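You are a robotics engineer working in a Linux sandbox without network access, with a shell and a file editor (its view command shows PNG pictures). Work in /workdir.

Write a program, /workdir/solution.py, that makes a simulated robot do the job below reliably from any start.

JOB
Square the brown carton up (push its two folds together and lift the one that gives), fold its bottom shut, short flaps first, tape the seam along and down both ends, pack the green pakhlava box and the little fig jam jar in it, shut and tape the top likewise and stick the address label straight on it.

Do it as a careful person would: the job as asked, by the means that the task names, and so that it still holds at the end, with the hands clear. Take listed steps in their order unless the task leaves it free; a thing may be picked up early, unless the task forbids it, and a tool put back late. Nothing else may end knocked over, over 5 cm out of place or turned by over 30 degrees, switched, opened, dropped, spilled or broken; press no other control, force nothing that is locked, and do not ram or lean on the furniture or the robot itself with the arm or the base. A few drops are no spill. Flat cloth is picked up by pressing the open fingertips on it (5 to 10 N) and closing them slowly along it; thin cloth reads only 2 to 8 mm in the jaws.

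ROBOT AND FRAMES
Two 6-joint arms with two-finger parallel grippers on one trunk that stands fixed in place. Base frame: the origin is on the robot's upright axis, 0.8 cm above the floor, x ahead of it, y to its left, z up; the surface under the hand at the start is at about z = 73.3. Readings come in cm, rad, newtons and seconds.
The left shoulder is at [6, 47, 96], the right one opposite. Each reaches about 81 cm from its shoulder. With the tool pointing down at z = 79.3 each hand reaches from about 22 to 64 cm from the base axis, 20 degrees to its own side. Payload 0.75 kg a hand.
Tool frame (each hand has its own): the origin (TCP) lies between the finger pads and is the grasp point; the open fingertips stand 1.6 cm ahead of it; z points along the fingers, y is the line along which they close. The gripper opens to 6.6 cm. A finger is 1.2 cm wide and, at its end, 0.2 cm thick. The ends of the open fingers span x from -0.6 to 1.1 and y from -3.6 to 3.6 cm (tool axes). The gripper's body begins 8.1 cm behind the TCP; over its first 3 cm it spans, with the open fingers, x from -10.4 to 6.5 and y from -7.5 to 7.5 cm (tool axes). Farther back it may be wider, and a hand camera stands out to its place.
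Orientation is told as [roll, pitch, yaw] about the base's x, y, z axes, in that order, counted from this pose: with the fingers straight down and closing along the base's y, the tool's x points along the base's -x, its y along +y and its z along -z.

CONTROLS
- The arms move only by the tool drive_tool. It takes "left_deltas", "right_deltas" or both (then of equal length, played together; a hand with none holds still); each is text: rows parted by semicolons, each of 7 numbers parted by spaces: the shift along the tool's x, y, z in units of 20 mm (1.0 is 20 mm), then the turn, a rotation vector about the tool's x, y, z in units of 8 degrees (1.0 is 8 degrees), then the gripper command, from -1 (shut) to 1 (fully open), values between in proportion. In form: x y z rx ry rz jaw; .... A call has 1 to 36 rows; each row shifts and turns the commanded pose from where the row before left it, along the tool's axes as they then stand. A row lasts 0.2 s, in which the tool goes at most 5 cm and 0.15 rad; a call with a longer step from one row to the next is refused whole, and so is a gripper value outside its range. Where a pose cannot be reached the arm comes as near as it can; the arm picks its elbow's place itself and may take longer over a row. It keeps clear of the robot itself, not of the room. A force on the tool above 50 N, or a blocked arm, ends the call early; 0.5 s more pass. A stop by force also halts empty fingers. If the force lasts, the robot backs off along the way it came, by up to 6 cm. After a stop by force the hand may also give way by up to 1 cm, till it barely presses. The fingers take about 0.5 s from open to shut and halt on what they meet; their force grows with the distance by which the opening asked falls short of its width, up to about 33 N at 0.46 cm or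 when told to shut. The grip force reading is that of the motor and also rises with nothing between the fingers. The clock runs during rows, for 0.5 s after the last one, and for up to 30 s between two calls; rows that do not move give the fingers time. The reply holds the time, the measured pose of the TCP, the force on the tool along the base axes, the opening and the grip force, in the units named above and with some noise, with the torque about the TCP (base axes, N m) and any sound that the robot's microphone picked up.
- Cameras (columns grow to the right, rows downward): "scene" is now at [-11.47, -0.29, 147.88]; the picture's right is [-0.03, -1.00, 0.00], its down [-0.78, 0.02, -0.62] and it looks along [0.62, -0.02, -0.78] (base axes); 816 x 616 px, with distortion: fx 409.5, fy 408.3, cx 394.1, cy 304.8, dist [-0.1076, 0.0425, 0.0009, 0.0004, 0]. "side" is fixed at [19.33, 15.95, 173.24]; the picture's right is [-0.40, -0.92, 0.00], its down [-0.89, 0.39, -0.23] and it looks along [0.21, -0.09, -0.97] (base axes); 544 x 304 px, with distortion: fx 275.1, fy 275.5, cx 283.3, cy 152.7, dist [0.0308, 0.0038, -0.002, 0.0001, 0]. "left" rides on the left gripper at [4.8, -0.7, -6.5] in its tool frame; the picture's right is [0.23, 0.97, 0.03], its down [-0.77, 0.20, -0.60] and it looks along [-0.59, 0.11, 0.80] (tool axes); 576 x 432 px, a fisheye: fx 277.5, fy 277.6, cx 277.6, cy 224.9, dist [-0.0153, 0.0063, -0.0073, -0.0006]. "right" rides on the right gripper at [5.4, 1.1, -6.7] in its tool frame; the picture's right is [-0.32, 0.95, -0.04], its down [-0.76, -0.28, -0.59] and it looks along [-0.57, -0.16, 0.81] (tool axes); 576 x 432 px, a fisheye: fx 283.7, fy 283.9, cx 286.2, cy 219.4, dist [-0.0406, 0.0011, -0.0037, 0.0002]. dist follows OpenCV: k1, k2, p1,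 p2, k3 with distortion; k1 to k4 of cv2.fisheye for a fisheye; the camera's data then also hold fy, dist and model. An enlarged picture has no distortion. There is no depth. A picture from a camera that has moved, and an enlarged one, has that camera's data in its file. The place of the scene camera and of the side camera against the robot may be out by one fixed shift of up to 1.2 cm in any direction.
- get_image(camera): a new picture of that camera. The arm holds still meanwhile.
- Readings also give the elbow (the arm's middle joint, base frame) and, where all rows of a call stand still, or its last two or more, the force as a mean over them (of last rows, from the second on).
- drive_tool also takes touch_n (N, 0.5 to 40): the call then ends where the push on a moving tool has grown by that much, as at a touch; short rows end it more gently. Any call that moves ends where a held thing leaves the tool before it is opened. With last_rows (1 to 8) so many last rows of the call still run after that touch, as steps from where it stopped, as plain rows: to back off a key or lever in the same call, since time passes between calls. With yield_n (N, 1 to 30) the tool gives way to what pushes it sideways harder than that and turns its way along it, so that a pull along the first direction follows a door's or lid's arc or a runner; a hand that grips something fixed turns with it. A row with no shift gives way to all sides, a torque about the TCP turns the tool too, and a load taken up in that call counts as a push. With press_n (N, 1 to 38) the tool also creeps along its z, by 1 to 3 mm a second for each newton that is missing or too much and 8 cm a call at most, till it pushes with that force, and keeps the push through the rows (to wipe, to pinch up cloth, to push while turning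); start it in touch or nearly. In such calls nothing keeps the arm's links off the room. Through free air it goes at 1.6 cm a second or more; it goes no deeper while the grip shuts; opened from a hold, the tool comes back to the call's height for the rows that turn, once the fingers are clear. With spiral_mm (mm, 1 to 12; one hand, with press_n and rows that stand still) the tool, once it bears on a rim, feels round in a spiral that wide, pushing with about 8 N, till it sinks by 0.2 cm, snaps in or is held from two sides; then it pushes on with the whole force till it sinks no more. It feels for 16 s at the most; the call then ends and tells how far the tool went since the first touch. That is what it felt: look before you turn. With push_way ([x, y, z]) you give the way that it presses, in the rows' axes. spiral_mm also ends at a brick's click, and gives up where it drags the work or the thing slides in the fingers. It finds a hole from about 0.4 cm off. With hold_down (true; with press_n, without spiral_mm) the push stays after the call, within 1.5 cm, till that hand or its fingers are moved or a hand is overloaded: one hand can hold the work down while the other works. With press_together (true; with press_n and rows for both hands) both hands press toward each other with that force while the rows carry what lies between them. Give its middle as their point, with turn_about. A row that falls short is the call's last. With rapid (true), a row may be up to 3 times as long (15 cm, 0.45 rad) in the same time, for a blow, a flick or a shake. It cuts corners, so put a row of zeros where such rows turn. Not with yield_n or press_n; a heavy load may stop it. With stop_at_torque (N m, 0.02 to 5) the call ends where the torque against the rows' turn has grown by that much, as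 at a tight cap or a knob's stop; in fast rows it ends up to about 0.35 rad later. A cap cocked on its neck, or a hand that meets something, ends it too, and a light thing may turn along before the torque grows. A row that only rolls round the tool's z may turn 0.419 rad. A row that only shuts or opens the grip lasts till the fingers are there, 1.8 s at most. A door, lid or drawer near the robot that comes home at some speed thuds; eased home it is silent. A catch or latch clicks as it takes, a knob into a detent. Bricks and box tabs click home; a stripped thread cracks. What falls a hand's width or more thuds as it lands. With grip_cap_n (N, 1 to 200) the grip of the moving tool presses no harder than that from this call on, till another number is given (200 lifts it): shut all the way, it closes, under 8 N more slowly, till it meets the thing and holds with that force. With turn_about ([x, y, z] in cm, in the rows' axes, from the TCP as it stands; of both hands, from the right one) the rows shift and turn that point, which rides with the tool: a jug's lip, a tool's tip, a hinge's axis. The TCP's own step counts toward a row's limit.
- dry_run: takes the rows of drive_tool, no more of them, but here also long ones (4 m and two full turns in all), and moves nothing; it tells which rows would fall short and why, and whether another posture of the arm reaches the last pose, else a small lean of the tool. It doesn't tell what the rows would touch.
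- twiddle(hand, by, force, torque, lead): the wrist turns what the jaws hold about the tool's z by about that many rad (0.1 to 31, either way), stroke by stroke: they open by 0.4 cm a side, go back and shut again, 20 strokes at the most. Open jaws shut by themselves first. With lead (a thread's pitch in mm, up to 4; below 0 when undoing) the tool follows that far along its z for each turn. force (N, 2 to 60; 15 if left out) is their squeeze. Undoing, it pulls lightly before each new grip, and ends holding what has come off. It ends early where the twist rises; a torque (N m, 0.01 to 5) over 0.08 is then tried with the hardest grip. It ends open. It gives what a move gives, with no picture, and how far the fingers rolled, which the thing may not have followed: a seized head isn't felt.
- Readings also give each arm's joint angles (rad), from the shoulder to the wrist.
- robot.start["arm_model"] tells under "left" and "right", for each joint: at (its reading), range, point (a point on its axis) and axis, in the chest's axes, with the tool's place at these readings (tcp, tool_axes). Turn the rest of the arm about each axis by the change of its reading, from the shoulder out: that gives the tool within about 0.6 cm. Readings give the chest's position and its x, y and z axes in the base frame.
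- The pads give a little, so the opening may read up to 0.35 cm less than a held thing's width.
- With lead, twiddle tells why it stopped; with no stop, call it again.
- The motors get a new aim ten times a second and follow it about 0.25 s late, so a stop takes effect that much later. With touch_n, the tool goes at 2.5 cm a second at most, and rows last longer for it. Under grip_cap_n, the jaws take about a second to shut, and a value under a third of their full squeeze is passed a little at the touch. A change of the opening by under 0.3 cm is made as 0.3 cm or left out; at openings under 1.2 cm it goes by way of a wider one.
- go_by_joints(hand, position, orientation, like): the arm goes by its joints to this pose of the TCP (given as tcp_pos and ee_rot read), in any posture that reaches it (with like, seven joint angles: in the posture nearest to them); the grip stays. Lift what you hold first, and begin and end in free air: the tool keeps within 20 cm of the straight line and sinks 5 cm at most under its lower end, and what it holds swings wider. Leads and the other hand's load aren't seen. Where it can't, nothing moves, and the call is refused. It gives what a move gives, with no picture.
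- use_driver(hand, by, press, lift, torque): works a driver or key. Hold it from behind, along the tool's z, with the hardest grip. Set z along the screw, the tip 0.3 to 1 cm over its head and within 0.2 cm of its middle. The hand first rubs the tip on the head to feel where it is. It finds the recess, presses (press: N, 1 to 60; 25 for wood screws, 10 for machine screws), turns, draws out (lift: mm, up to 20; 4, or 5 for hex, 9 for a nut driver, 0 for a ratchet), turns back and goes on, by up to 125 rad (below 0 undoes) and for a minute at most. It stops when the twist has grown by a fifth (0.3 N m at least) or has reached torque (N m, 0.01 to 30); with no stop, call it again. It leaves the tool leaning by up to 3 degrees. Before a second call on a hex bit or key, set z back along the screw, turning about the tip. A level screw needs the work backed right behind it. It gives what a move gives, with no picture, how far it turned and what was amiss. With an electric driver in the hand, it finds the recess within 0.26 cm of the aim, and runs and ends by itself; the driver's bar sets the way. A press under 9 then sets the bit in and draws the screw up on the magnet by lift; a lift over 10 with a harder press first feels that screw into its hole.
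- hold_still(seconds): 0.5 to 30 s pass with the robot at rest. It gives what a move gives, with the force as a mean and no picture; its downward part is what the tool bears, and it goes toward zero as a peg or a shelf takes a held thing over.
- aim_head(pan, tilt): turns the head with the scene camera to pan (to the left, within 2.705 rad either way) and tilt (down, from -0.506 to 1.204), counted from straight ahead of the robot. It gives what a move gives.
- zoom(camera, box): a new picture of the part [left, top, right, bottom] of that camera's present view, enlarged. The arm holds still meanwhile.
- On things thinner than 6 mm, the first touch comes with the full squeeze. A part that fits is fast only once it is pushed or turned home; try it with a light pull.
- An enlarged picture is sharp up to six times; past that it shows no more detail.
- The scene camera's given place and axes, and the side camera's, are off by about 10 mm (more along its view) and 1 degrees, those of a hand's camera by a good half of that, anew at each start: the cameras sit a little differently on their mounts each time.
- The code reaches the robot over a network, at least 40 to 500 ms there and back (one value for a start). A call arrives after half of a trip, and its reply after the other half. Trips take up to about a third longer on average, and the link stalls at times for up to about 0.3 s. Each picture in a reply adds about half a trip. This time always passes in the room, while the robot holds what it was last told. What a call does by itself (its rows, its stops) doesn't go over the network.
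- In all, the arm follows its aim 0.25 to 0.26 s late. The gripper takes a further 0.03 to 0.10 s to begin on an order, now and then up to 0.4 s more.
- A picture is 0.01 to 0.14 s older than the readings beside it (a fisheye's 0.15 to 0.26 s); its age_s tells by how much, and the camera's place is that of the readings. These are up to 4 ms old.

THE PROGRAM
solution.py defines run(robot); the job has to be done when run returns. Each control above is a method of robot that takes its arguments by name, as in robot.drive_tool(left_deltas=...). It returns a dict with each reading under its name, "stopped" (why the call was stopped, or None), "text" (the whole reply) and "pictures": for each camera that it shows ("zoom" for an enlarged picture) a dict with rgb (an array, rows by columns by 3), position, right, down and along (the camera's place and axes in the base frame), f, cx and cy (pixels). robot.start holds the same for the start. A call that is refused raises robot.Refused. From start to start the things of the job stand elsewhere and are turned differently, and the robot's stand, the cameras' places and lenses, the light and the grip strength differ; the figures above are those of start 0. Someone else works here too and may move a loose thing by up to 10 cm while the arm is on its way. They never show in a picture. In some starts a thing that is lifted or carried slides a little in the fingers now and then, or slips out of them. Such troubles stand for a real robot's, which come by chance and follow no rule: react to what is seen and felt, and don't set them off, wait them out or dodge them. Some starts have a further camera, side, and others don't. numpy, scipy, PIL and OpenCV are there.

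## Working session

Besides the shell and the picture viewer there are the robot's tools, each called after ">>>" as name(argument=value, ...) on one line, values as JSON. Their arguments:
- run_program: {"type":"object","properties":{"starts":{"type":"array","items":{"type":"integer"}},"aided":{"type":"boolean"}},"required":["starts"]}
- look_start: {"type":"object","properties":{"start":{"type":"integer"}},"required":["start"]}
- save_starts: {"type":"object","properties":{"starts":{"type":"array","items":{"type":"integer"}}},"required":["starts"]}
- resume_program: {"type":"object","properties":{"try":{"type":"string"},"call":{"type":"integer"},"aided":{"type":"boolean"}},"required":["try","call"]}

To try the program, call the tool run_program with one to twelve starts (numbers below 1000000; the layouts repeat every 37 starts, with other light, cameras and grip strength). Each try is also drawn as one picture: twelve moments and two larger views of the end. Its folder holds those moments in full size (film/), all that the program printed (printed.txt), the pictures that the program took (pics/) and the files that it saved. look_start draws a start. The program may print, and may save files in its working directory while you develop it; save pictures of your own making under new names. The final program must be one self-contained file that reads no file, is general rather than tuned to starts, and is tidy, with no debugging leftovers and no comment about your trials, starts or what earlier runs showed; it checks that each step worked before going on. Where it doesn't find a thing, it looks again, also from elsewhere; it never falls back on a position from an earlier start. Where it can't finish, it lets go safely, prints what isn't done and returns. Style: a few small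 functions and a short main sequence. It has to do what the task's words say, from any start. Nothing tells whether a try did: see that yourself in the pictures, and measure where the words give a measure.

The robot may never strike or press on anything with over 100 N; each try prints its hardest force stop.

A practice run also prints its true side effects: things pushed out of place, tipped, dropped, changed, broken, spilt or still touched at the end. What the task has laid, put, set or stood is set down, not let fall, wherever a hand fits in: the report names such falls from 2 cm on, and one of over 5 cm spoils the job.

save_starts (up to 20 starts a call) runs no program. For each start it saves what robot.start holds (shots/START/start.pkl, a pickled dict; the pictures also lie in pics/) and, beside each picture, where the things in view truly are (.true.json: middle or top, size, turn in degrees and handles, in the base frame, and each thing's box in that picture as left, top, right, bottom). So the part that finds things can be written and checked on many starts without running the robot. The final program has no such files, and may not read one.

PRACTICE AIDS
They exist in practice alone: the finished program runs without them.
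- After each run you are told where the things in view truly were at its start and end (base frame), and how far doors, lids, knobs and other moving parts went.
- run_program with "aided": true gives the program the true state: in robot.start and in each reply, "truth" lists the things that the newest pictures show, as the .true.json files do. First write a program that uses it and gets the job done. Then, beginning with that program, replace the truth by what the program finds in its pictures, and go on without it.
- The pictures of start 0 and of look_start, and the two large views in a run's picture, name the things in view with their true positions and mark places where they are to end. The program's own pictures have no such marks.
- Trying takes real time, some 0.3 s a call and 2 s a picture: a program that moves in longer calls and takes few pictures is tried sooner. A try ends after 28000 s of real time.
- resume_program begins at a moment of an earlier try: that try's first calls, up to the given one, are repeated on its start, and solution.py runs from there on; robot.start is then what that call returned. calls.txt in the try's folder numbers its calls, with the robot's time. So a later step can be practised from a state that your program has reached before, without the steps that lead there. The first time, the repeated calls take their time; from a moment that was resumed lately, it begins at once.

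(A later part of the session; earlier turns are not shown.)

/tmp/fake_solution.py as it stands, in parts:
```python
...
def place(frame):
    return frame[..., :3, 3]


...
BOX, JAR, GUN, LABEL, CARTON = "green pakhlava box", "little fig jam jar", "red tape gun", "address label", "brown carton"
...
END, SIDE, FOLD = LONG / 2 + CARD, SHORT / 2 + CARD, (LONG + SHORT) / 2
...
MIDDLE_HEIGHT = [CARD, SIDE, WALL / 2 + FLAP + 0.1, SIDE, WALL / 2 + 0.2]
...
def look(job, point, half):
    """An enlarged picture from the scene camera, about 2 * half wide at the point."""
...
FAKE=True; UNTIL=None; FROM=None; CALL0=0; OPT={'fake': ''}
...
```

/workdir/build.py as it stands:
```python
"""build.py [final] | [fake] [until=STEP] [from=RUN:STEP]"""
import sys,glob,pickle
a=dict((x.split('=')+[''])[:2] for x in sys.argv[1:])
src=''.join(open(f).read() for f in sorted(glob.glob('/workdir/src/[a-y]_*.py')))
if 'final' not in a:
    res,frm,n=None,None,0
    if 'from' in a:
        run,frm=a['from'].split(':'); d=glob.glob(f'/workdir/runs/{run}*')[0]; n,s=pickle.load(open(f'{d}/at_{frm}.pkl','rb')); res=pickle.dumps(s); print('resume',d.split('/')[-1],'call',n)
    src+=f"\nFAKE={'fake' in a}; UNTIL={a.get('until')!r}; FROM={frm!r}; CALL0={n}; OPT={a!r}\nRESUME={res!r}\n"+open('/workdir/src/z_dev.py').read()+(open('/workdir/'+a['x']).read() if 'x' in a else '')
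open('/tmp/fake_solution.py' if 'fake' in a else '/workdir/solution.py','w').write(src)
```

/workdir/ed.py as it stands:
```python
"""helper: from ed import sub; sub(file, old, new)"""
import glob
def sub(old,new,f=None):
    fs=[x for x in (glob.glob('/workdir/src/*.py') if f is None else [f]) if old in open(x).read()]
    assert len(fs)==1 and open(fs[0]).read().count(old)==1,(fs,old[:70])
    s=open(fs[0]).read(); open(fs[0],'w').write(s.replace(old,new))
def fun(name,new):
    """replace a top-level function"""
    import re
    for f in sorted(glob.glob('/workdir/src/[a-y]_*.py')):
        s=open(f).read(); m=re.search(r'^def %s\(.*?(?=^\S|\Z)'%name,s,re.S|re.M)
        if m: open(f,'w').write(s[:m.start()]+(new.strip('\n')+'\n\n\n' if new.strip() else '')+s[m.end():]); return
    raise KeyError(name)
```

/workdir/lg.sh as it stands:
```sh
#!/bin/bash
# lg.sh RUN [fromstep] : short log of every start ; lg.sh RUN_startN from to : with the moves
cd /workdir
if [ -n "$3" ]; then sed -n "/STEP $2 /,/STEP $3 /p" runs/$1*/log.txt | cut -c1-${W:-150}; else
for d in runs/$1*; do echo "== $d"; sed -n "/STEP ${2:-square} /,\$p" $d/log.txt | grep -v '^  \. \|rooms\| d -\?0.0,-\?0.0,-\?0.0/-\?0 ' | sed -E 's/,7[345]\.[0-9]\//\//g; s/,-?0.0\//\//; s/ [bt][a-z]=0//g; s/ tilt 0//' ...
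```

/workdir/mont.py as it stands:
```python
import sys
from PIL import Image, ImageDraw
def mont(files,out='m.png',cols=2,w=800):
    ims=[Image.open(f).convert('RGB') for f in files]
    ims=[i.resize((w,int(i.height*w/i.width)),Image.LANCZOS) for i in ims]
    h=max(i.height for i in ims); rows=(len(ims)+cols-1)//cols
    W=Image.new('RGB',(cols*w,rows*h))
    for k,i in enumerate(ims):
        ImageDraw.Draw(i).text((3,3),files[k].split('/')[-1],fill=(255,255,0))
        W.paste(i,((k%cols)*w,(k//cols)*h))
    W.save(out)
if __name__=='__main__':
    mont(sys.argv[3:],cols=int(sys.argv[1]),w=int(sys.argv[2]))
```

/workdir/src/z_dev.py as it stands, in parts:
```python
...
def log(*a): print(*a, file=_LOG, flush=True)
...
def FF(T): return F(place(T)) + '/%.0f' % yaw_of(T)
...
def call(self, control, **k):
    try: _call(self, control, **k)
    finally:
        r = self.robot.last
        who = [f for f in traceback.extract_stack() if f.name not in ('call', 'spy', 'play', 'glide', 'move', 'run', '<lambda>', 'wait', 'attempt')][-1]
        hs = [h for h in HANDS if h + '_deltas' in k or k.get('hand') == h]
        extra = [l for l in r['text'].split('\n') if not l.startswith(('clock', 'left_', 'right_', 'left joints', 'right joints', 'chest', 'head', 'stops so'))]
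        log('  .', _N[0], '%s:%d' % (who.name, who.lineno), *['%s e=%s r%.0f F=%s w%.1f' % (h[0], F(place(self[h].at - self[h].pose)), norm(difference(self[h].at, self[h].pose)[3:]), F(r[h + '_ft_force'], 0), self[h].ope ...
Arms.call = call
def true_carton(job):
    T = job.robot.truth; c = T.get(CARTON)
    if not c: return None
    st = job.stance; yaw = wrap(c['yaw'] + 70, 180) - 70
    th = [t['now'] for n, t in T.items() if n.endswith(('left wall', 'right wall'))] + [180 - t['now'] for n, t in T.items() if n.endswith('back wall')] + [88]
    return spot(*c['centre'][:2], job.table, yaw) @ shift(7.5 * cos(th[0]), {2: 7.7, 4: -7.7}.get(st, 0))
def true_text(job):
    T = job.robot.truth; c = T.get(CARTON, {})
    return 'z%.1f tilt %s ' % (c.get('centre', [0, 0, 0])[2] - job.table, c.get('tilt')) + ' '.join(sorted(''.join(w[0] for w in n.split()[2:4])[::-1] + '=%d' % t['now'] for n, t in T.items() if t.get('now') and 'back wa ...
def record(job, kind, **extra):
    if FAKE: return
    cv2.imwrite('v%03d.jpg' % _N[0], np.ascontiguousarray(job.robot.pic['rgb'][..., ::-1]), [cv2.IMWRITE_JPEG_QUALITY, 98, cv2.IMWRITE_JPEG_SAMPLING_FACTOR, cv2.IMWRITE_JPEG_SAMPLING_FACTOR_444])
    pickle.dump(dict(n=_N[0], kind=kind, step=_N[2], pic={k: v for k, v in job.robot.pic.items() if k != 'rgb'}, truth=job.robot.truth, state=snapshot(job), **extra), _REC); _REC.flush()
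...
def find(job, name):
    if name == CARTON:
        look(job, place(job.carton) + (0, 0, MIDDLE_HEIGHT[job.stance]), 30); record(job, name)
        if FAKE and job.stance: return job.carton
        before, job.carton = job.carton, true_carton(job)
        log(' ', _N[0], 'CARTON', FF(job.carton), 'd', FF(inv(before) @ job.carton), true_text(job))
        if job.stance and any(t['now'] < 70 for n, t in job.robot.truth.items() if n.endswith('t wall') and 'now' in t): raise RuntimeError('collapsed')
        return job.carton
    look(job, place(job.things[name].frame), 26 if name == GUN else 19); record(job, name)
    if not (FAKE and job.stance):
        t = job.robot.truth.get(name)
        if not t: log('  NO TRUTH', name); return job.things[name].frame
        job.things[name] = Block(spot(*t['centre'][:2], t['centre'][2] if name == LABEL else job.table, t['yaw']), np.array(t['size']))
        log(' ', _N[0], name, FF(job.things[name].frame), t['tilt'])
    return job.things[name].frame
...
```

>>> run_program(starts=[0,6,9], aided=true)

```text
start 0: the program ran to its end; ended at 164 s after 77 calls; force stops 0; side effects: none; picture: runs/067_start0/film.png
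truly, at the start (base frame, cm): brown carton middle [44.0, -7.0, 73.4], turned -80.0 degrees; green pakhlava box middle [37.1, 32.1, 75.0], turned 0.0 degrees; brown carton inside top [39.6, -7.8, 81.1], turned -80.0 degrees; little fig jam jar middle [39.6, 20.7, 75.6], turned -108.0 degrees; address label middle [54.5, 27.6, 80.8], turned -91.0 degrees; label feeder middle [57.1, 27.6, 77.0], turned -91.0 degrees; brown carton left bottom flap middle [35.0, -5.0, 74.1], turned to 0.0 degrees (shut 90.0, open 0.0); brown carton front bottom flap middle [35.2, -8.6, 73.4], turned to 0.0 degrees (shut 90.0, open 0.0); brown carton left wall middle [43.4, -3.6, 74.1], turned to 2.0 degrees (shut 90.0, open 0.0); brown carton back bottom flap middle [37.8, -23.3, 74.3], turned to 0.0 degrees (shut 90.0, open 0.0); brown carton back wall middle [46.6, -21.8, 74.3], turned to 178.0 degrees (shut 90.0, open 0.0); brown carton left top flap middle [51.8, -2.1, 74.1], turned to 0.0 degrees (shut 90.0, open 0.0); brown carton front top flap middle [52.7, -5.5, 73.4], turned to 0.0 degrees (shut 90.0, open 0.0); brown carton back top flap middle [55.3, -20.3, 74.3], turned to 0.0 degrees (shut 90.0, open 0.0); red tape gun middle [48.4, -41.6, 76.1], turned 11.0 degrees
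truly, at the end (base frame, cm): brown carton middle [32.6, -11.2, 85.9], turned -52.0 degrees; green pakhlava box middle [37.1, 32.1, 75.0], turned 0.0 degrees; brown carton inside top [38.6, -6.5, 90.4], turned -52.0 degrees; little fig jam jar middle [39.6, 20.7, 75.6], turned -108.0 degrees; address label middle [54.5, 27.6, 80.8], turned -91.0 degrees; brown carton left bottom flap middle [33.2, -0.3, 94.4], turned to -0.0 degrees (shut 90.0, open 0.0); brown carton right bottom flap middle [46.8, -18.0, 94.4], turned to 0.0 degrees (shut 90.0, open 0.0); brown carton left wall middle [33.2, -0.3, 85.9], turned to 66.5 degrees (shut 90.0, open 0.0); brown carton right wall middle [46.8, -18.0, 85.9], turned to 66.5 degrees (shut 90.0, open 0.0); brown carton left top flap middle [33.2, -0.3, 77.4], turned to -0.0 degrees (shut 90.0, open 0.0); brown carton right top flap middle [46.8, -18.0, 77.4], turned to 0.0 degrees (shut 90.0, open 0.0); brown carton front bottom flap middle [32.6, -11.2, 94.8], turned to 0.0 degrees (shut 90.0, open 0.0); brown carton back bottom flap middle [47.4, -7.2, 94.8], turned to 0.0 degrees (shut 90.0, open 0.0); brown carton back wall middle [47.4, -7.2, 85.9], turned to 113.5 degrees (shut 90.0, open 0.0); brown carton front top flap middle [32.5, -11.2, 77.0], turned to -0.8 degrees (shut 90.0, open 0.0); brown carton back top flap middle [47.3, -7.2, 77.0], turned to 1.5 degrees (shut 90.0, open 0.0)
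truly, parts that move: brown carton left bottom flap turns from 90 (shut) to 0 (open) degrees: 0 at the start, 0 to 0 on the way, -0 at the end; brown carton front bottom flap turns from 90 (shut) to 0 (open) degrees: 0 at the start, 0 to 0 on the way, 0 at the end; brown carton left wall turns from 90 (shut) to 0 (open) degrees: 2 at the start, 2 to 135 on the way, 66.5 at the end; brown carton back bottom flap turns from 90 (shut) to 0 (open) degrees: 0 at the start, 0 to 0 on the way, 0 at the end; brown carton back wall turns from 90 (shut) to 0 (open) degrees: 178 at the start, 45 to 178 on the way, 113.5 at the end; brown carton left top flap turns from 90 (shut) to 0 (open) degrees: 0 at the start, 0 to 0 on the way, -0 at the end; brown carton front top flap turns from 90 (shut) to 0 (open) degrees: 0 at the start, -0.8 to 0 on the way, -0.8 at the end; brown carton back top flap turns from 90 (shut) to 0 (open) degrees: 0 at the start, 0 to 1.5 on the way, 1.5 at the end

start 6: the program ran to its end; ended at 202 s after 109 calls; force stops 0; side effects: none; picture: runs/067_start6/film.png
truly, at the start (base frame, cm): brown carton middle [49.3, -5.6, 73.4], turned -79.0 degrees; green pakhlava box middle [35.5, 30.1, 74.9], turned 38.0 degrees; brown carton inside top [44.9, -6.4, 81.1], turned -79.0 degrees; little fig jam jar middle [38.2, 18.6, 75.6], turned -108.0 degrees; address label middle [54.5, 25.2, 80.8], turned -97.0 degrees; brown carton left bottom flap middle [40.3, -3.8, 74.1], turned to 0.0 degrees (shut 90.0, open 0.0); brown carton front bottom flap middle [40.6, -7.3, 73.4], turned to 0.0 degrees (shut 90.0, open 0.0); label feeder middle [57.1, 24.9, 77.0], turned -97.0 degrees; brown carton back bottom flap middle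 [43.5, -22.0, 74.3], turned to 0.0 degrees (shut 90.0, open 0.0); brown carton left wall middle [48.7, -2.1, 74.1], turned to 2.0 degrees (shut 90.0, open 0.0); brown carton back wall middle [52.2, -20.3, 74.3], turned to 178.0 degrees (shut 90.0, open 0.0); brown carton left top flap middle [57.0, -0.5, 74.1], turned to 0.0 degrees (shut 90.0, open 0.0); brown carton front top flap middle [58.0, -3.9, 73.4], turned to 0.0 degrees (shut 90.0, open 0.0)
truly, at the end (base frame, cm): brown carton middle [35.3, -12.0, 85.8], turned 25.0 degrees; green pakhlava box middle [35.5, 30.1, 74.9], turned 38.0 degrees; brown carton inside top [32.1, -5.1, 90.3], turned 25.0 degrees; little fig jam jar middle [38.2, 18.6, 75.6], turned -108.0 degrees; address label middle [54.5, 25.2, 80.8], turned -97.0 degrees; brown carton right bottom flap middle [39.1, -1.8, 92.1], turned to 66.2 degrees (shut 90.0, open 0.0); brown carton right wall middle [42.2, -0.3, 85.9], turned to 89.7 degrees (shut 90.0, open 0.0); brown carton front bottom flap middle [35.4, -12.1, 94.7], turned to -0.6 degrees (shut 90.0, open 0.0); brown carton back bottom flap middle [29.0, 1.5, 94.8], turned to 6.1 degrees (shut 90.0, open 0.0); brown carton right top flap middle [42.1, -0.3, 77.4], turned to 1.4 degrees (shut 90.0, open 0.0); brown carton left bottom flap middle [25.2, -8.3, 92.0], turned to 67.4 degrees (shut 90.0, open 0.0); brown carton back wall middle [28.8, 1.9, 85.9], turned to 90.3 degrees (shut 90.0, open 0.0); brown carton front top flap middle [35.1, -11.5, 77.0], turned to 8.0 degrees (shut 90.0, open 0.0); brown carton left wall middle [22.0, -9.8, 85.9], turned to 89.7 degrees (shut 90.0, open 0.0); brown carton back top flap middle [28.9, 1.8, 77.0], turned to 1.6 degrees (shut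 90.0, open 0.0); brown carton left top flap middle [21.9, -9.8, 77.4], turned to -1.2 degrees (shut 90.0, open 0.0)
truly, parts that move: brown carton left bottom flap turns from 90 (shut) to 0 (open) degrees: 0 at the start, 0 to 115.7 on the way, 67.4 at the end; brown carton front bottom flap turns from 90 (shut) to 0 (open) degrees: 0 at the start, -0.7 to 0.1 on the way, -0.6 at the end; brown carton back bottom flap turns from 90 (shut) to 0 (open) degrees: 0 at the start, -1.5 to 17.7 on the way, 6.1 at the end; brown carton left wall turns from 90 (shut) to 0 (open) degrees: 2 at the start, 2 to 135 on the way, 89.7 at the end; brown carton back wall turns from 90 (shut) to 0 (open) degrees: 178 at the start, 45 to 178 on the way, 90.3 at the end; brown carton left top flap turns from 90 (shut) to 0 (open) degrees: 0 at the start, -1.3 to 0 on the way, -1.2 at the end; brown carton front top flap turns from 90 (shut) to 0 (open) degrees: 0 at the start, -0.1 to 19.7 on the way, 8 at the end; brown carton back top flap turns from 90 (shut) to 0 (open) degrees: 0 at the start, 0 to 1.6 on the way, 1.6 at the end

start 9: the program ran to its end; ended at 493 s after 237 calls; force stops 1, the hardest at 50 N; side effects: pc carton left top is still touched; pc carton front top is still touched; pc carton right top is still touched; picture: runs/067_start9/film.png
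truly, at the start (base frame, cm): brown carton middle [42.7, -6.4, 73.5], turned -105.0 degrees; green pakhlava box middle [35.9, 32.4, 75.0], turned 25.0 degrees; brown carton inside top [38.4, -5.2, 81.2], turned -105.0 degrees; little fig jam jar middle [33.4, 21.2, 75.8], turned -84.0 degrees; address label middle [49.7, 30.7, 80.8], turned -91.0 degrees; label feeder middle [52.3, 30.7, 77.1], turned -91.0 degrees; brown carton left bottom flap middle [35.4, -0.8, 74.1], turned to 0.0 degrees (shut 90.0, open 0.0); brown carton front bottom flap middle [34.1, -4.1, 73.5], turned to 0.0 degrees (shut 90.0, open 0.0); brown carton back bottom flap middle [30.3, -18.6, 74.4], turned to 0.0 degrees (shut 90.0, open 0.0); brown carton left wall middle [43.6, -3.0, 74.1], turned to 2.0 degrees (shut 90.0, open 0.0); brown carton back wall middle [38.8, -20.8, 74.4], turned to 178.0 degrees (shut 90.0, open 0.0); brown carton left top flap middle [51.8, -5.2, 74.1], turned to 0.0 degrees (shut 90.0, open 0.0); brown carton front top flap middle [51.3, -8.7, 73.5], turned to 0.0 degrees (shut 90.0, open 0.0); brown carton back top flap middle [47.4, -23.1, 74.4], turned to 0.0 degrees (shut 90.0, open 0.0)
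truly, at the end (base frame, cm): brown carton middle [40.3, -15.0, 82.3], turned -73.0 degrees; green pakhlava box middle [31.6, -12.5, 80.8], turned -77.0 degrees; brown carton inside top [32.2, -17.9, 80.3], turned -73.0 degrees; little fig jam jar middle [37.9, -18.4, 81.5], turned -48.0 degrees; address label middle [49.7, 30.7, 80.8], turned -91.0 degrees; brown carton front top flap middle [40.7, -13.4, 90.8], turned to 26.2 degrees (shut 90.0, open 0.0); brown carton left top flap middle [32.2, -8.7, 88.1], turned to 83.5 degrees (shut 90.0, open 0.0); brown carton right top flap middle [36.3, -23.0, 89.3], turned to 104.0 degrees (shut 90.0, open 0.0); brown carton back wall middle [26.1, -18.7, 86.7], turned to 90.1 degrees (shut 90.0, open 0.0); brown carton back top flap middle [27.0, -16.9, 95.3], turned to -17.5 degrees (shut 90.0, open 0.0); brown carton front bottom flap middle [35.6, -17.1, 78.7], turned to 90.1 degrees (shut 90.0, open 0.0); brown carton back bottom flap middle [28.5, -19.0, 80.9], turned to 90.1 degrees (shut 90.0, open 0.0); brown carton left wall middle [29.9, -6.3, 82.7], turned to 89.9 degrees (shut 90.0, open 0.0); brown carton right wall middle [36.5, -27.4, 86.4], turned to 89.9 degrees (shut 90.0, open 0.0); brown carton right bottom flap middle [34.3, -24.9, 81.3], turned to 89.7 degrees (shut 90.0, open 0.0); brown carton left bottom flap middle [30.0, -11.0, 78.9], turned to 89.7 degrees (shut 90.0, open 0.0)
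truly, parts that move: brown carton left bottom flap turns from 90 (shut) to 0 (open) degrees: 0 at the start, 0 to 116.1 on the way, 89.7 at the end; brown carton front bottom flap turns from 90 (shut) to 0 (open) degrees: 0 at the start, -1.4 to 90.3 on the way, 90.1 at the end; brown carton back bottom flap turns from 90 (shut) to 0 (open) degrees: 0 at the start, 0 to 90.3 on the way, 90.1 at the end; brown carton left wall turns from 90 (shut) to 0 (open) degrees: 2 at the start, 2 to 135 on the way, 89.9 at the end; brown carton back wall turns from 90 (shut) to 0 (open) degrees: 178 at the start, 45 to 178 on the way, 90.1 at the end; brown carton left top flap turns from 90 (shut) to 0 (open) degrees: 0 at the start, -1.7 to 118.6 on the way, 83.5 at the end; brown carton front top flap turns from 90 (shut) to 0 (open) degrees: 0 at the start, -37 to 30.5 on the way, 26.2 at the end; brown carton back top flap turns from 90 (shut) to 0 (open) degrees: 0 at the start, -35.5 to 2.5 on the way, -17.5 at the end
```

```bash
cd /workdir && ./lg.sh 067 | grep -v END | sed -E 's/ tilt 90//; s/ wr=[0-9]+//'
```

```text
== runs/067_start0
STEP square 49 t=86
floor -19.7,-0.1,0.5 19.6,0.1,0.2 drift 6
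   th 2 F 7 zl -0.07 zr -0.01 chord 36.61 36.6,-0.1,0.7
   th 2 F 15 zl -0.04 zr 0.07 chord 36.59 36.6,-0.7,0.7
   th 7 F 15 zl -0.02 zr -0.27 chord 36.53 36.5,-0.9,1.7
   th 25 F 15 zl -0.01 zr 0.05 chord 35.90 35.3,-0.4,6.5
   th 89 F 3 zl 0.32 zr 0.00 chord 26.87 22.4,0.2,14.9
  60 CARTON 44.5,-11.5/-78 d -0.6,-0.3/2 z0.5 tilt 2 wl=90
  63 CARTON 44.1,-6.6/-79 d -4.9,0.6/-1 z0.2 wl=135
  67 CARTON 44.8,-11.9/-79 d 5.3,-0.3/-0 z0.2 wl=92
STEP t1 67 t=140
  76 CARTON 40.5,-8.8/-52 d -0.7,1.1/4 z12.7 tb=1 wl=66
FAILED t1 RuntimeError('collapsed') [('tumble', 759), ('find', 1060)]
== runs/067_start6
STEP square 49 t=68
floor -19.6,-0.3,0.2 19.5,-0.2,0.2 drift 5
   th 2 F 7 zl 0.01 zr -0.20 chord 36.73 36.7,0.0,0.6
   th 2 F 15 zl -0.03 zr -0.01 chord 36.69 36.7,-0.3,0.8
   th 7 F 15 zl -0.02 zr -0.09 chord 36.61 36.5,-0.6,2.1
   th 25 F 15 zl -0.01 zr 0.37 chord 35.77 35.1,-0.2,7.0
   th 89 F 3 zl 0.53 zr -0.08 chord 26.65 22.2,-0.1,14.7
  60 CARTON 50.4,-10.5/-79 d 0.7,0.1/-0 z0.2 wl=90
  63 CARTON 49.5,-5.2/-79 d -5.4,0.1/-0 z0.2 wl=135
  67 CARTON 50.4,-10.2/-79 d 5.1,-0.0/-0 z0.2 wl=92
STEP t1 67 t=116
  76 CARTON 43.3,-12.1/-58 d 0.3,0.2/1 z12.7 tb=1 wl=73
STEP bshort 76 t=135
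  90 CARTON 43.4,-13.2/-57 d 1.0,-0.5/1 z12.7 bb=-1 bl=67 br=66 tb=1 wl=87
STEP bfar 90 t=162
STEP bnear 101 t=189
  102 CARTON 40.1,-9.8/-38 d -4.7,-1.0/19 z12.6 tilt 86 bb=6 bl=67 br=67 tf=7 tl=-1 tr=1 wl=89
  104 CARTON 35.6,-9.9/6 d -3.4,-2.9/44 z12.2 tilt 79 bb=6 bl=67 br=67 tf=9 tl=-1 tr=1 wl=89
  106 CARTON 38.5,-19.0/-155 d 1.9,-9.3/-161 z12.6 bb=6 bl=67 br=66 tb=1 tf=8 tl=-1 tr=1 wl=89
FAILED bnear Trouble("the work is out of the left hand's reach") [('<lambda>', 994), ('crease_long_flap', 788), ('move', 327), ('glide', 322)]
== runs/067_start9
STEP square 49 t=71
floor -19.4,-0.2,0.5 19.6,0.0,0.0 drift 3
   th 2 F 7 zl 0.10 zr -0.12 chord 36.73 36.7,-0.1,0.2
   th 2 F 15 zl 0.15 zr 0.11 chord 36.55 36.6,-0.3,0.3
   th 7 F 15 zl 0.04 zr 0.02 chord 36.50 36.5,-0.4,1.6
   th 25 F 15 zl 0.05 zr 0.11 chord 35.76 35.2,-0.4,6.2
   th 89 F 3 zl 0.72 zr -0.12 chord 26.37 22.3,-0.2,14.1
  60 CARTON 42.1,-9.2/-105 d 0.5,0.1/-0 z0.2 wl=89
  63 CARTON 43.9,-4.2/-106 d -5.3,0.4/-1 z0.2 wl=135
  67 CARTON 42.5,-9.0/-106 d 5.0,-0.0/-0 z0.2 wl=91
STEP t1 67 t=120
  76 CARTON 38.6,-12.3/-62 d 0.3,-0.1/-3 z12.7 tb=1 tf=-1 wl=85
STEP bshort 76 t=139
  90 CARTON 38.6,-12.5/-63 d 0.2,-0.1/-1 z12.7 bf=-1 bl=68 br=65 wl=89
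STEP bfar 90 t=167
STEP bnear 101 t=194
  102 CARTON 39.6,-10.8/-42 d -1.1,1.7/21 z12.6 bb=29 bf=-1 bl=80 br=88 tb=1 tf=6 tl=-1 wl=87
STEP blong 110 t=215
  111 CARTON 39.5,-11.0/-45 d 0.1,-0.2/-3 z12.6 bb=22 bf=38 bl=86 br=84 tb=1 tf=7 tl=-1 wl=89
  123 CARTON 39.1,-11.4/-43 d -0.1,-0.6/2 z12.6 bb=49 bf=48 bl=86 br=86 tf=7 tl=-1 wl=89
STEP btape 125 t=241
  NO TRUTH red tape gun
  128 red tape gun 46.9,-49.1/-20 0
  132 CARTON 38.8,-11.7/-43 d -0.0,-0.4/0 z12.6 bb=90 bf=90 bl=90 br=90 tb=-2 tf=10 tl=-1 wl=89
  gun: roller off 0.6,2.8,0.3 grip -3.2,-2.4,0.7
  148 CARTON 41.7,-11.8/-40 d 2.2,1.9/3 z12.6 bb=90 bf=90 bl=90 br=90 tb=1 tf=8 tl=-1 wl=89
STEP t2 148 t=301
  157 CARTON 40.9,-11.3/-62 d 0.6,-0.0/-3 z15.6 tilt 180 bb=90 bf=90 bl=90 tb=1 tf=7 tl=-1 wl=89
STEP t3 157 t=319
  166 CARTON 38.7,-12.5/-62 d 0.6,-0.1/-3 z5.3 bb=90 bf=90 bl=89 br=89 tb=1 tf=7 tl=-1 wl=89
STEP slide 166 t=339
STEP spread 170 t=348
  171 CARTON 37.7,-10.8/-65 d 8.5,-0.0/-3 z7.2 tilt 89 bb=90 bf=90 bl=89 br=89 tb=1 tf=7 tl=2 wl=89
  174 CARTON 35.6,-1.7/-78 d -9.1,1.9/-13 z5.3 bb=90 bf=90 bl=89 br=89 tb=1 tf=7 tl=1 tr=1 wl=89
STEP park 184 t=372
STEP box 185 t=377
  186 green pakhlava box 35.9,32.4/25 0
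  188 green pakhlava box 35.9,32.4/25 0
  192 CARTON 35.4,-1.1/-82 d -0.7,-0.1/-4 z5.3 bb=90 bf=90 bl=89 tb=-17 tf=-18 tl=1 tr=1 wl=89
STEP jar 197 t=403
  198 little fig jam jar 33.4,21.2/-84 0
  200 little fig jam jar 33.4,21.2/-84 0
  204 CARTON 35.4,-1.2/-82 d 0.1,-0.0/-0 z5.3 bb=90 bf=90 bl=89 br=89 tb=-17 tf=-18 tl=1 tr=1 wl=89
STEP back 210 t=440
STEP tshort 214 t=450
  215 CARTON 37.0,-12.2/-82 d -0.0,0.1/-0 z5.3 bb=90 bf=90 bl=89 br=89 tb=-17 tf=-18 tl=1 tr=1 wl=89
  228 CARTON 36.7,-12.7/-81 d 0.5,-0.4/1 z5.3 bb=90 bf=90 bl=89 br=89 tb=-17 tf=-18 tl=70 tr=66 wl=89
STEP tfar 228 t=474
FAILED tfar Trouble('the move was cut short: stopped in row 9 (right hand): the force on the tool passed its limit at 50 N (the readings are from after the stop); the commanded pose is now the measured one') [('<lambda>'
```

```bash
cd /workdir
./lg.sh 067_start6 bfar bnear; ./lg.sh 066 bfar bnear;  python3 mont.py 2 700 runs/067_start6/v09[1-5].jpg runs/067_start6/v102.jpg runs/066_start0/v10[67].jpg
```

```text
STEP bfar 90 t=162
  91 CARTON 43.4,-13.2,73.2/-57 d 0.0,0.0,0.0/0 z12.7 tilt 90 bb=-1 bf=0 bl=67 br=66 tb=1 tf=0 wl=87 wr=87
  . 92 travel:354 l e=-0.0,-0.2,0.1 r0 F=2,-2,3 w5.1 r e=0.0,-0.0,-0.2 r0 F=13,6,2 w6.6
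  93 CARTON 43.4,-13.2,73.2/-57 d 0.0,0.0,0.0/0 z12.7 tilt 90 bb=-1 bf=0 bl=67 br=66 tb=1 tf=0 wl=87 wr=87
  . 94 crease_long_flap:787 r e=0.1,0.2,0.2 r0 F=2,1,5 w6.6
  . 95 crease_long_flap:788 l e=-0.0,-0.2,0.1 r0 F=-6,7,1 w5.1
  . 96 grip:370 l e=-0.0,-0.3,0.1 r0 F=-5,8,2 w0.2
  . 97 crease_long_flap:790 l e=0.8,0.3,1.0 r6 F=3,3,8 w0.6
  . 98 crease_long_flap:792 r e=-0.0,-0.0,-0.1 r0 F=-4,-2,-4 w6.6
  . 99 crease_long_flap:793 l e=0.4,-0.5,3.6 r12 F=-3,10,20 w2.4
  . 100 crease_long_flap:794
  . 101 crease_long_flap:795 l e=0.0,-0.1,-0.1 r0 F=5,-9,-4 w2.0
STEP bnear 101 t=189
STEP bfar 103 t=202
  104 CARTON 39.5,-9.0,73.2/-56 d 0.0,0.0,0.0/0 z12.7 tilt 90 bl=69 br=68 tb=0 tf=0 wl=89 wr=89
  . 105 travel:354 l e=-0.0,0.0,0.0 r0 F=1,-2,4 w5.1 r e=0.1,-0.0,-0.1 r1 F=12,7,2 w6.6
  106 CARTON 39.5,-9.0,73.2/-56 d 0.0,0.0,0.0/0 z12.7 tilt 90 bl=69 br=68 tb=0 tf=0 wl=89 wr=89
  . 107 crease_long_flap:807 r e=-0.0,0.3,0.4 r0 F=1,1,6 w6.6
  . 108 crease_long_flap:808 l e=0.1,0.1,0.1 r0 F=-4,6,2 w5.1
  . 109 grip:370 l e=0.1,-0.0,0.0 r0 F=-4,8,0 w0.2
  . 110 crease_long_flap:810 l e=0.2,0.2,0.2 r2 F=1,-0,3 w0.2
  . 111 crease_long_flap:812 r e=0.1,-0.1,-0.2 r0 F=1,1,-5 w6.6
  . 112 crease_long_flap:813 l e=-0.0,-0.1,0.4 r2 F=-2,6,4 w0.2
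  . 113 crease_long_flap:814
  . 114 crease_long_flap:815 l e=-0.0,-0.0,-0.1 r0 F=4,-7,-3 w2.0
STEP bnear 114 t=233
```

View /workdir/m.png

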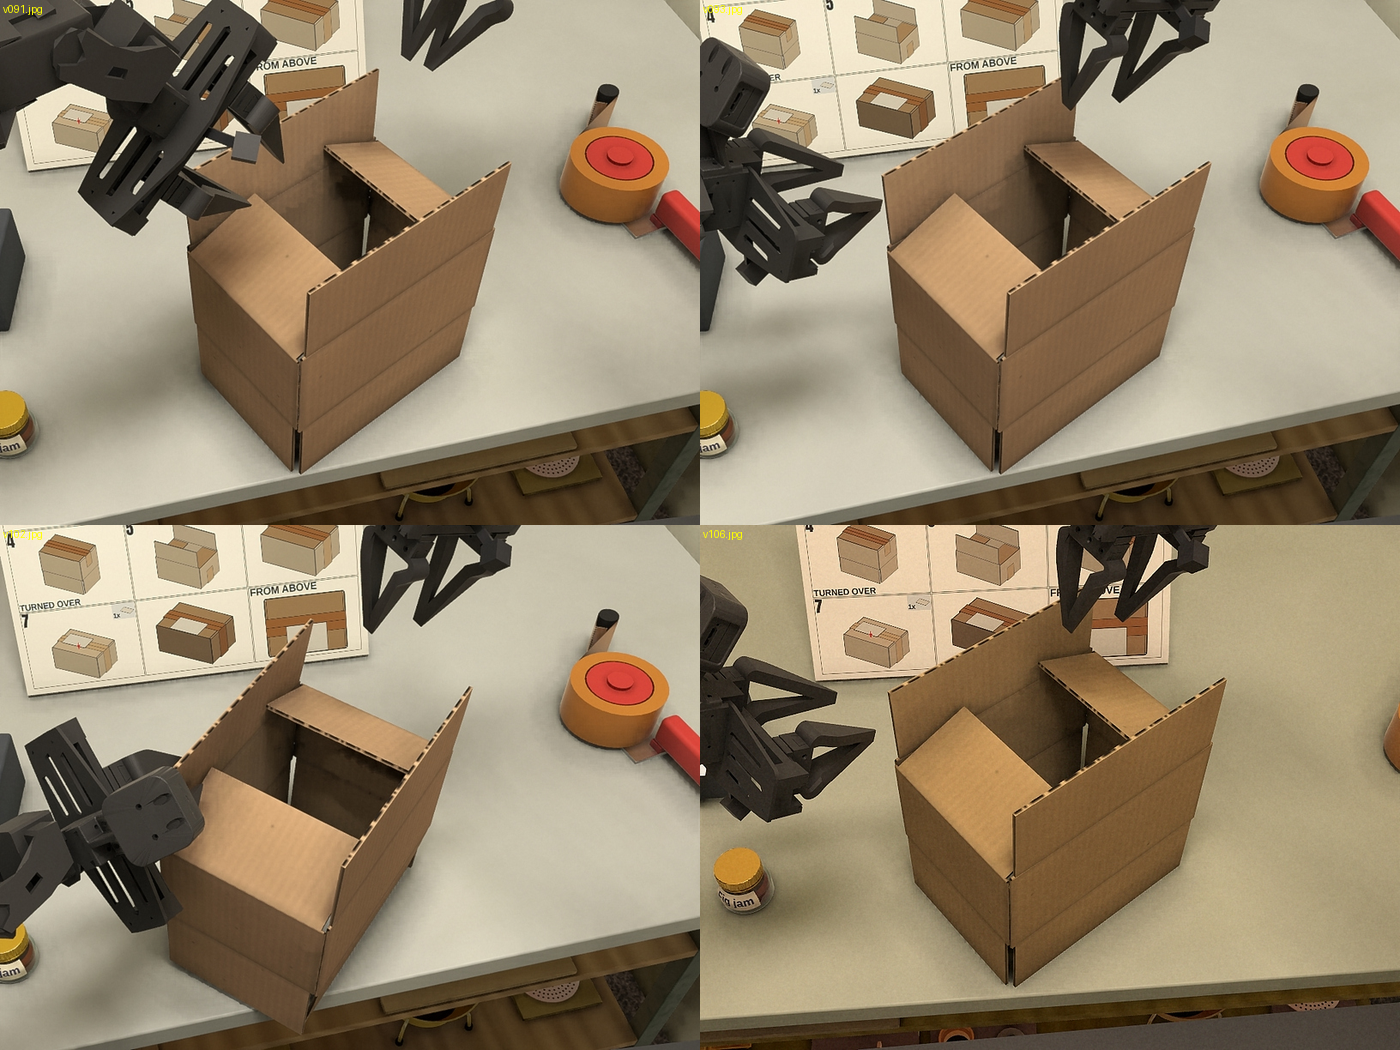

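```bash
cd /workdir && cat > /tmp/e.py <<'E'
from ed import *
sub("""*([] if FAKE else extra))
""","""*([] if FAKE else extra))
        if _N[2] in OPT.get('trace', '').split(','):
            look(JOB, place(JOB.carton) + (0, 0, MIDDLE_HEIGHT[JOB.stance] + 4), 26); record(JOB, 'trace')
            if CARTON in JOB.robot.truth: log('     ', _N[0], FF(inv(JOB.carton) @ true_carton(JOB)), true_text(JOB))
""")
sub("if t.get('now') and 'back wall' not in n))","if abs(t.get('now', 0)) > 2.5 and 'back wall' not in n))")
sub("return 'z%.1f tilt %s ' % (c.get('centre', [0, 0, 0])[2] - job.table, c.get('tilt')) +","dz = c.get('centre', [0, 0, 0])[2] - job.table - [.2, .2, 12.7, 15.6, 5.3][job.stance]; dt = c.get('tilt', 0) - [0, 0, 90, 180, 90][job.stance]\n    return ('dz%.1f tilt %s ' % (dz, dt) if abs(dz) > .25 or abs(dt) > 1 else '') +")
sub("t['now'] < 70 for","t['now'] < 55 for")
E
PYTHONPATH=. python3 /tmp/e.py; cat > lg.sh <<'E'
#!/bin/bash
# lg.sh RUN [fromstep] : short log of every start ; lg.sh RUN_startN from to : with the moves
cd /workdir
short() { sed -E 's/,7[345]\.[0-9]\//\//g; s/,-?0.0\//\//; s/(wl=[0-9]+) wr=[0-9]+/\1/; s/ bb=90 bf=90( bl=(89|90))?( br=(89|90))?//' | cut -c1-${W:-200}; }
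if [ -n "$3" ]; then sed -n "/STEP $2 /,/STEP $3 /p" runs/$1*/log.txt | grep -v '^  END\| d -\?0.0,-\?0.0,-\?0.0/-\?0 ' | short; else
for d in runs/$1*; do echo "== $d"; sed -n "/STEP ${2:-square} /,\$p" $d/log.txt | grep -v '^  \. \|rooms\| d -\?0.0,-\?0.0,-\?0.0/-\?0 \|^   th \|^floor\|^  END' | short | sed -E 's/ CARTON / /; s/^STEP ([a-z0-9]+) .*/@\1/' | tr '\n' ';' | sed 's/@/\n/g; s/;  */; /g'; echo; done; fi
E
python3 build.py from=067_start6:bfar until=bnear trace=bfar
```

```text
resume 067_start6 call 90
```

>>> resume_program(try="067_start6", call=90, aided=true)

```text
start 6: the program ran to its end; ended at 192 s after 22 calls; force stops 0; side effects: pc carton back bottom is still touched; picture: runs/068_start6/film.png
truly, at the start (base frame, cm): brown carton middle [49.3, -5.6, 73.4], turned -79.0 degrees; green pakhlava box middle [35.5, 30.1, 74.9], turned 38.0 degrees; brown carton inside top [44.9, -6.4, 81.1], turned -79.0 degrees; little fig jam jar middle [38.2, 18.6, 75.6], turned -108.0 degrees; address label middle [54.5, 25.2, 80.8], turned -97.0 degrees; brown carton left bottom flap middle [40.3, -3.8, 74.1], turned to 0.0 degrees (shut 90.0, open 0.0); brown carton front bottom flap middle [40.6, -7.3, 73.4], turned to 0.0 degrees (shut 90.0, open 0.0); label feeder middle [57.1, 24.9, 77.0], turned -97.0 degrees; brown carton back bottom flap middle [43.5, -22.0, 74.3], turned to 0.0 degrees (shut 90.0, open 0.0); brown carton left wall middle [48.7, -2.1, 74.1], turned to 2.0 degrees (shut 90.0, open 0.0); brown carton back wall middle [52.2, -20.3, 74.3], turned to 178.0 degrees (shut 90.0, open 0.0); brown carton left top flap middle [57.0, -0.5, 74.1], turned to 0.0 degrees (shut 90.0, open 0.0); brown carton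 front top flap middle [58.0, -3.9, 73.4], turned to 0.0 degrees (shut 90.0, open 0.0)
truly, at the end (base frame, cm): brown carton middle [35.0, -15.3, 85.8], turned -39.0 degrees; green pakhlava box middle [35.5, 30.1, 74.9], turned 38.0 degrees; brown carton inside top [39.6, -9.5, 90.7], turned -39.0 degrees; little fig jam jar middle [38.2, 18.6, 75.6], turned -108.0 degrees; address label middle [54.5, 25.2, 80.8], turned -97.0 degrees; brown carton left bottom flap middle [33.6, -4.8, 92.4], turned to 67.6 degrees (shut 90.0, open 0.0); brown carton back bottom flap middle [44.0, -4.2, 95.5], turned to 6.7 degrees (shut 90.0, open 0.0); brown carton right bottom flap middle [45.5, -14.4, 92.3], turned to 69.2 degrees (shut 90.0, open 0.0); brown carton left wall middle [31.1, -2.3, 86.2], turned to 89.7 degrees (shut 90.0, open 0.0); brown carton back wall middle [44.7, -3.4, 86.7], turned to 90.3 degrees (shut 90.0, open 0.0); brown carton front bottom flap middle [34.6, -15.7, 94.6], turned to -0.7 degrees (shut 90.0, open 0.0); brown carton right wall middle [48.5, -16.3, 86.2], turned to 89.7 degrees (shut 90.0, open 0.0); brown carton left top flap middle [31.4, -1.8, 77.8], turned to -1.4 degrees (shut 90.0, open 0.0); brown carton back top flap middle [45.0, -3.0, 77.9], turned to 0.5 degrees (shut 90.0, open 0.0); brown carton right top flap middle [48.8, -15.9, 77.8], turned to 1.4 degrees (shut 90.0, open 0.0); brown carton front top flap middle [35.7, -14.4, 77.0], turned to 8.2 degrees (shut 90.0, open 0.0)
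truly, parts that move: brown carton left bottom flap turns from 90 (shut) to 0 (open) degrees: 0 at the start, 0 to 115.7 on the way, 67.6 at the end; brown carton front bottom flap turns from 90 (shut) to 0 (open) degrees: 0 at the start, -0.7 to 0.1 on the way, -0.7 at the end; brown carton back bottom flap turns from 90 (shut) to 0 (open) degrees: 0 at the start, -1.5 to 18 on the way, 6.7 at the end; brown carton left wall turns from 90 (shut) to 0 (open) degrees: 2 at the start, 2 to 135 on the way, 89.7 at the end; brown carton back wall turns from 90 (shut) to 0 (open) degrees: 178 at the start, 45 to 178 on the way, 90.3 at the end; brown carton left top flap turns from 90 (shut) to 0 (open) degrees: 0 at the start, -1.7 to 0 on the way, -1.4 at the end; brown carton front top flap turns from 90 (shut) to 0 (open) degrees: 0 at the start, -0.1 to 19.7 on the way, 8.2 at the end; brown carton back top flap turns from 90 (shut) to 0 (open) degrees: 0 at the start, 0 to 1.6 on the way, 0.5 at the end
```

```bash
cd /workdir && ./lg.sh 068 bfar bnear
```

```text
STEP bfar 91 t=163
  . 93 travel:354 l e=-0.0,-0.2,0.1 r0 F=-0,-2,4 w5.1 r e=-0.0,0.0,-0.2 r0 F=14,7,3 w6.6
      94 0.0,0.0/0 bl=67 br=66 wl=87
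  . 96 crease_long_flap:787 r e=0.1,0.1,0.3 r0 F=0,0,5 w6.6
      97 -0.1,-0.0/0 bl=67 br=102 wl=87
  . 98 crease_long_flap:788 l e=-0.0,-0.1,0.2 r0 F=-6,7,1 w5.1
      99 -0.1,-0.0/0 bl=67 br=102 wl=87
  . 100 grip:370 l e=0.0,-0.2,0.1 r0 F=-5,6,1 w0.2
      101 -0.2,0.1/0 bl=67 br=102 wl=87
  . 102 crease_long_flap:790 l e=0.9,0.4,1.2 r6 F=2,5,8 w0.7
      103 -0.1,-0.0/2 bb=14 bl=68 br=103 wl=87
  . 104 crease_long_flap:792 r e=0.0,-0.0,-0.3 r0 F=-3,-1,-3 w6.6
      105 -0.1,-0.5/2 bb=14 bl=68 br=103 tf=5 wl=87
  . 106 crease_long_flap:793 l e=0.2,-0.6,3.8 r12 F=-4,10,22 w2.4
      107 0.3,-2.6/4 dz-0.5 tilt -3 bb=15 bl=70 br=103 tf=19 tr=2 wl=87
  . 108 crease_long_flap:794
      109 0.4,-2.6/4 dz-0.5 tilt -2 bb=18 bl=72 br=103 tf=19 tr=3 wl=87
  . 110 crease_long_flap:795 l e=0.1,0.1,-0.2 r0 F=4,-8,-4 w2.1
      111 -5.2,-0.9/18 dz-0.1 tilt -4 bb=6 bl=67 br=69 tf=8 wl=89
STEP bnear 111 t=192
```

```bash
cd /workdir && ./lg.sh 067_start9 slide park; ./lg.sh 067_start9 tfar xx;  python3 mont.py 3 560 runs/067_start9/v{148,166,171,174,204,231}.jpg
```

```text
STEP slide 166 t=339
  . 168 travel:354 r e=0.3,-0.2,0.0 r0 F=1,0,-3 w6.6
  . 170 slide_to:903 r e=2.4,-3.1,-0.3 r3 F=4,-12,-4 w6.6
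STEP spread 170 t=348
  171 CARTON 37.7,-10.8/-65 d 8.5,-0.0/-3 z7.2 tilt 89 tb=1 tf=7 tl=2 tr=0 wl=89
  . 172 travel:354 l e=0.2,0.0,-0.1 r0 F=-7,10,-2 w0.0
  . 173 travel:354 r e=0.1,-0.2,-0.1 r0 F=8,6,-0 w0.0
  174 CARTON 35.6,-1.7/-78 d -9.1,1.9/-13 z5.3 tilt 90 tb=1 tf=7 tl=1 tr=1 wl=89
  . 175 travel:354 l e=0.2,-0.1,-0.3 r1 F=9,-9,-1 w0.0
  . 176 travel:354 r e=-0.0,-0.1,-0.1 r0 F=-6,-8,0 w0.0
  . 178 spread_long_flaps:888 l e=0.3,-0.1,0.2 r0 F=1,-1,4 w0.0 r e=0.1,-0.1,0.0 r0 F=2,2,4 w0.0
  . 179 insist:334 l e=-0.9,-0.9,0.0 r1 F=-11,4,1 w0.0 r e=1.1,-0.4,0.1 r1 F=10,10,-2 w0.0
  . 180 insist:334 l e=-2.0,-1.8,0.0 r2 F=-14,4,1 w0.0 r e=1.8,-0.5,0.3 r2 F=10,8,-1 w0.0
  . 181 insist:334 l e=-2.1,-2.1,0.1 r3 F=-14,4,2 w0.0 r e=2.1,-0.5,0.3 r2 F=11,9,-1 w0.0
  . 182 insist:334 l e=-2.5,-2.5,0.4 r3 F=-14,3,4 w0.0 r e=2.6,-0.5,0.6 r3 F=12,10,1 w0.0
  . 183 spread_long_flaps:890
  . 184 spread_long_flaps:891 l e=0.1,-0.2,-0.2 r0 F=0,0,-6 w0.0 r e=0.0,-0.2,-0.1 r0 F=-1,1,-5 w0.0
STEP park 184 t=372
STEP tfar 228 t=474
  . 230 travel:354 l e=0.1,0.0,-0.1 r0 F=-0,-1,3 w5.0 r e=0.2,-0.1,-0.1 r0 F=8,4,0 w6.6
  . 232 crease_long_flap:787 r e=0.4,-0.3,0.1 r1 F=2,-1,5 w6.4
  . 233 crease_long_flap:788 l e=-0.0,-0.0,-0.1 r0 F=-9,6,3 w5.0
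  . 234 grip:370 l e=0.1,-0.1,-0.1 r1 F=-7,6,2 w0.3
  . 235 crease_long_flap:790 l e=0.5,0.2,0.1 r2 F=6,-5,1 w0.3
  . 236 crease_long_flap:792 r e=0.0,0.0,0.0 r0 F=1,2,-2 w6.5 stopped in row 9 (right hand): the force on the tool passed its limit at 50 N (the readings are from after the stop); the commanded pose i
FAILED tfar Trouble('the move was cut short: stopped in row 9 (right hand): the force on the tool passed its limit at 50 N (the readings are from after the stop); the commanded pose is now the measure
```

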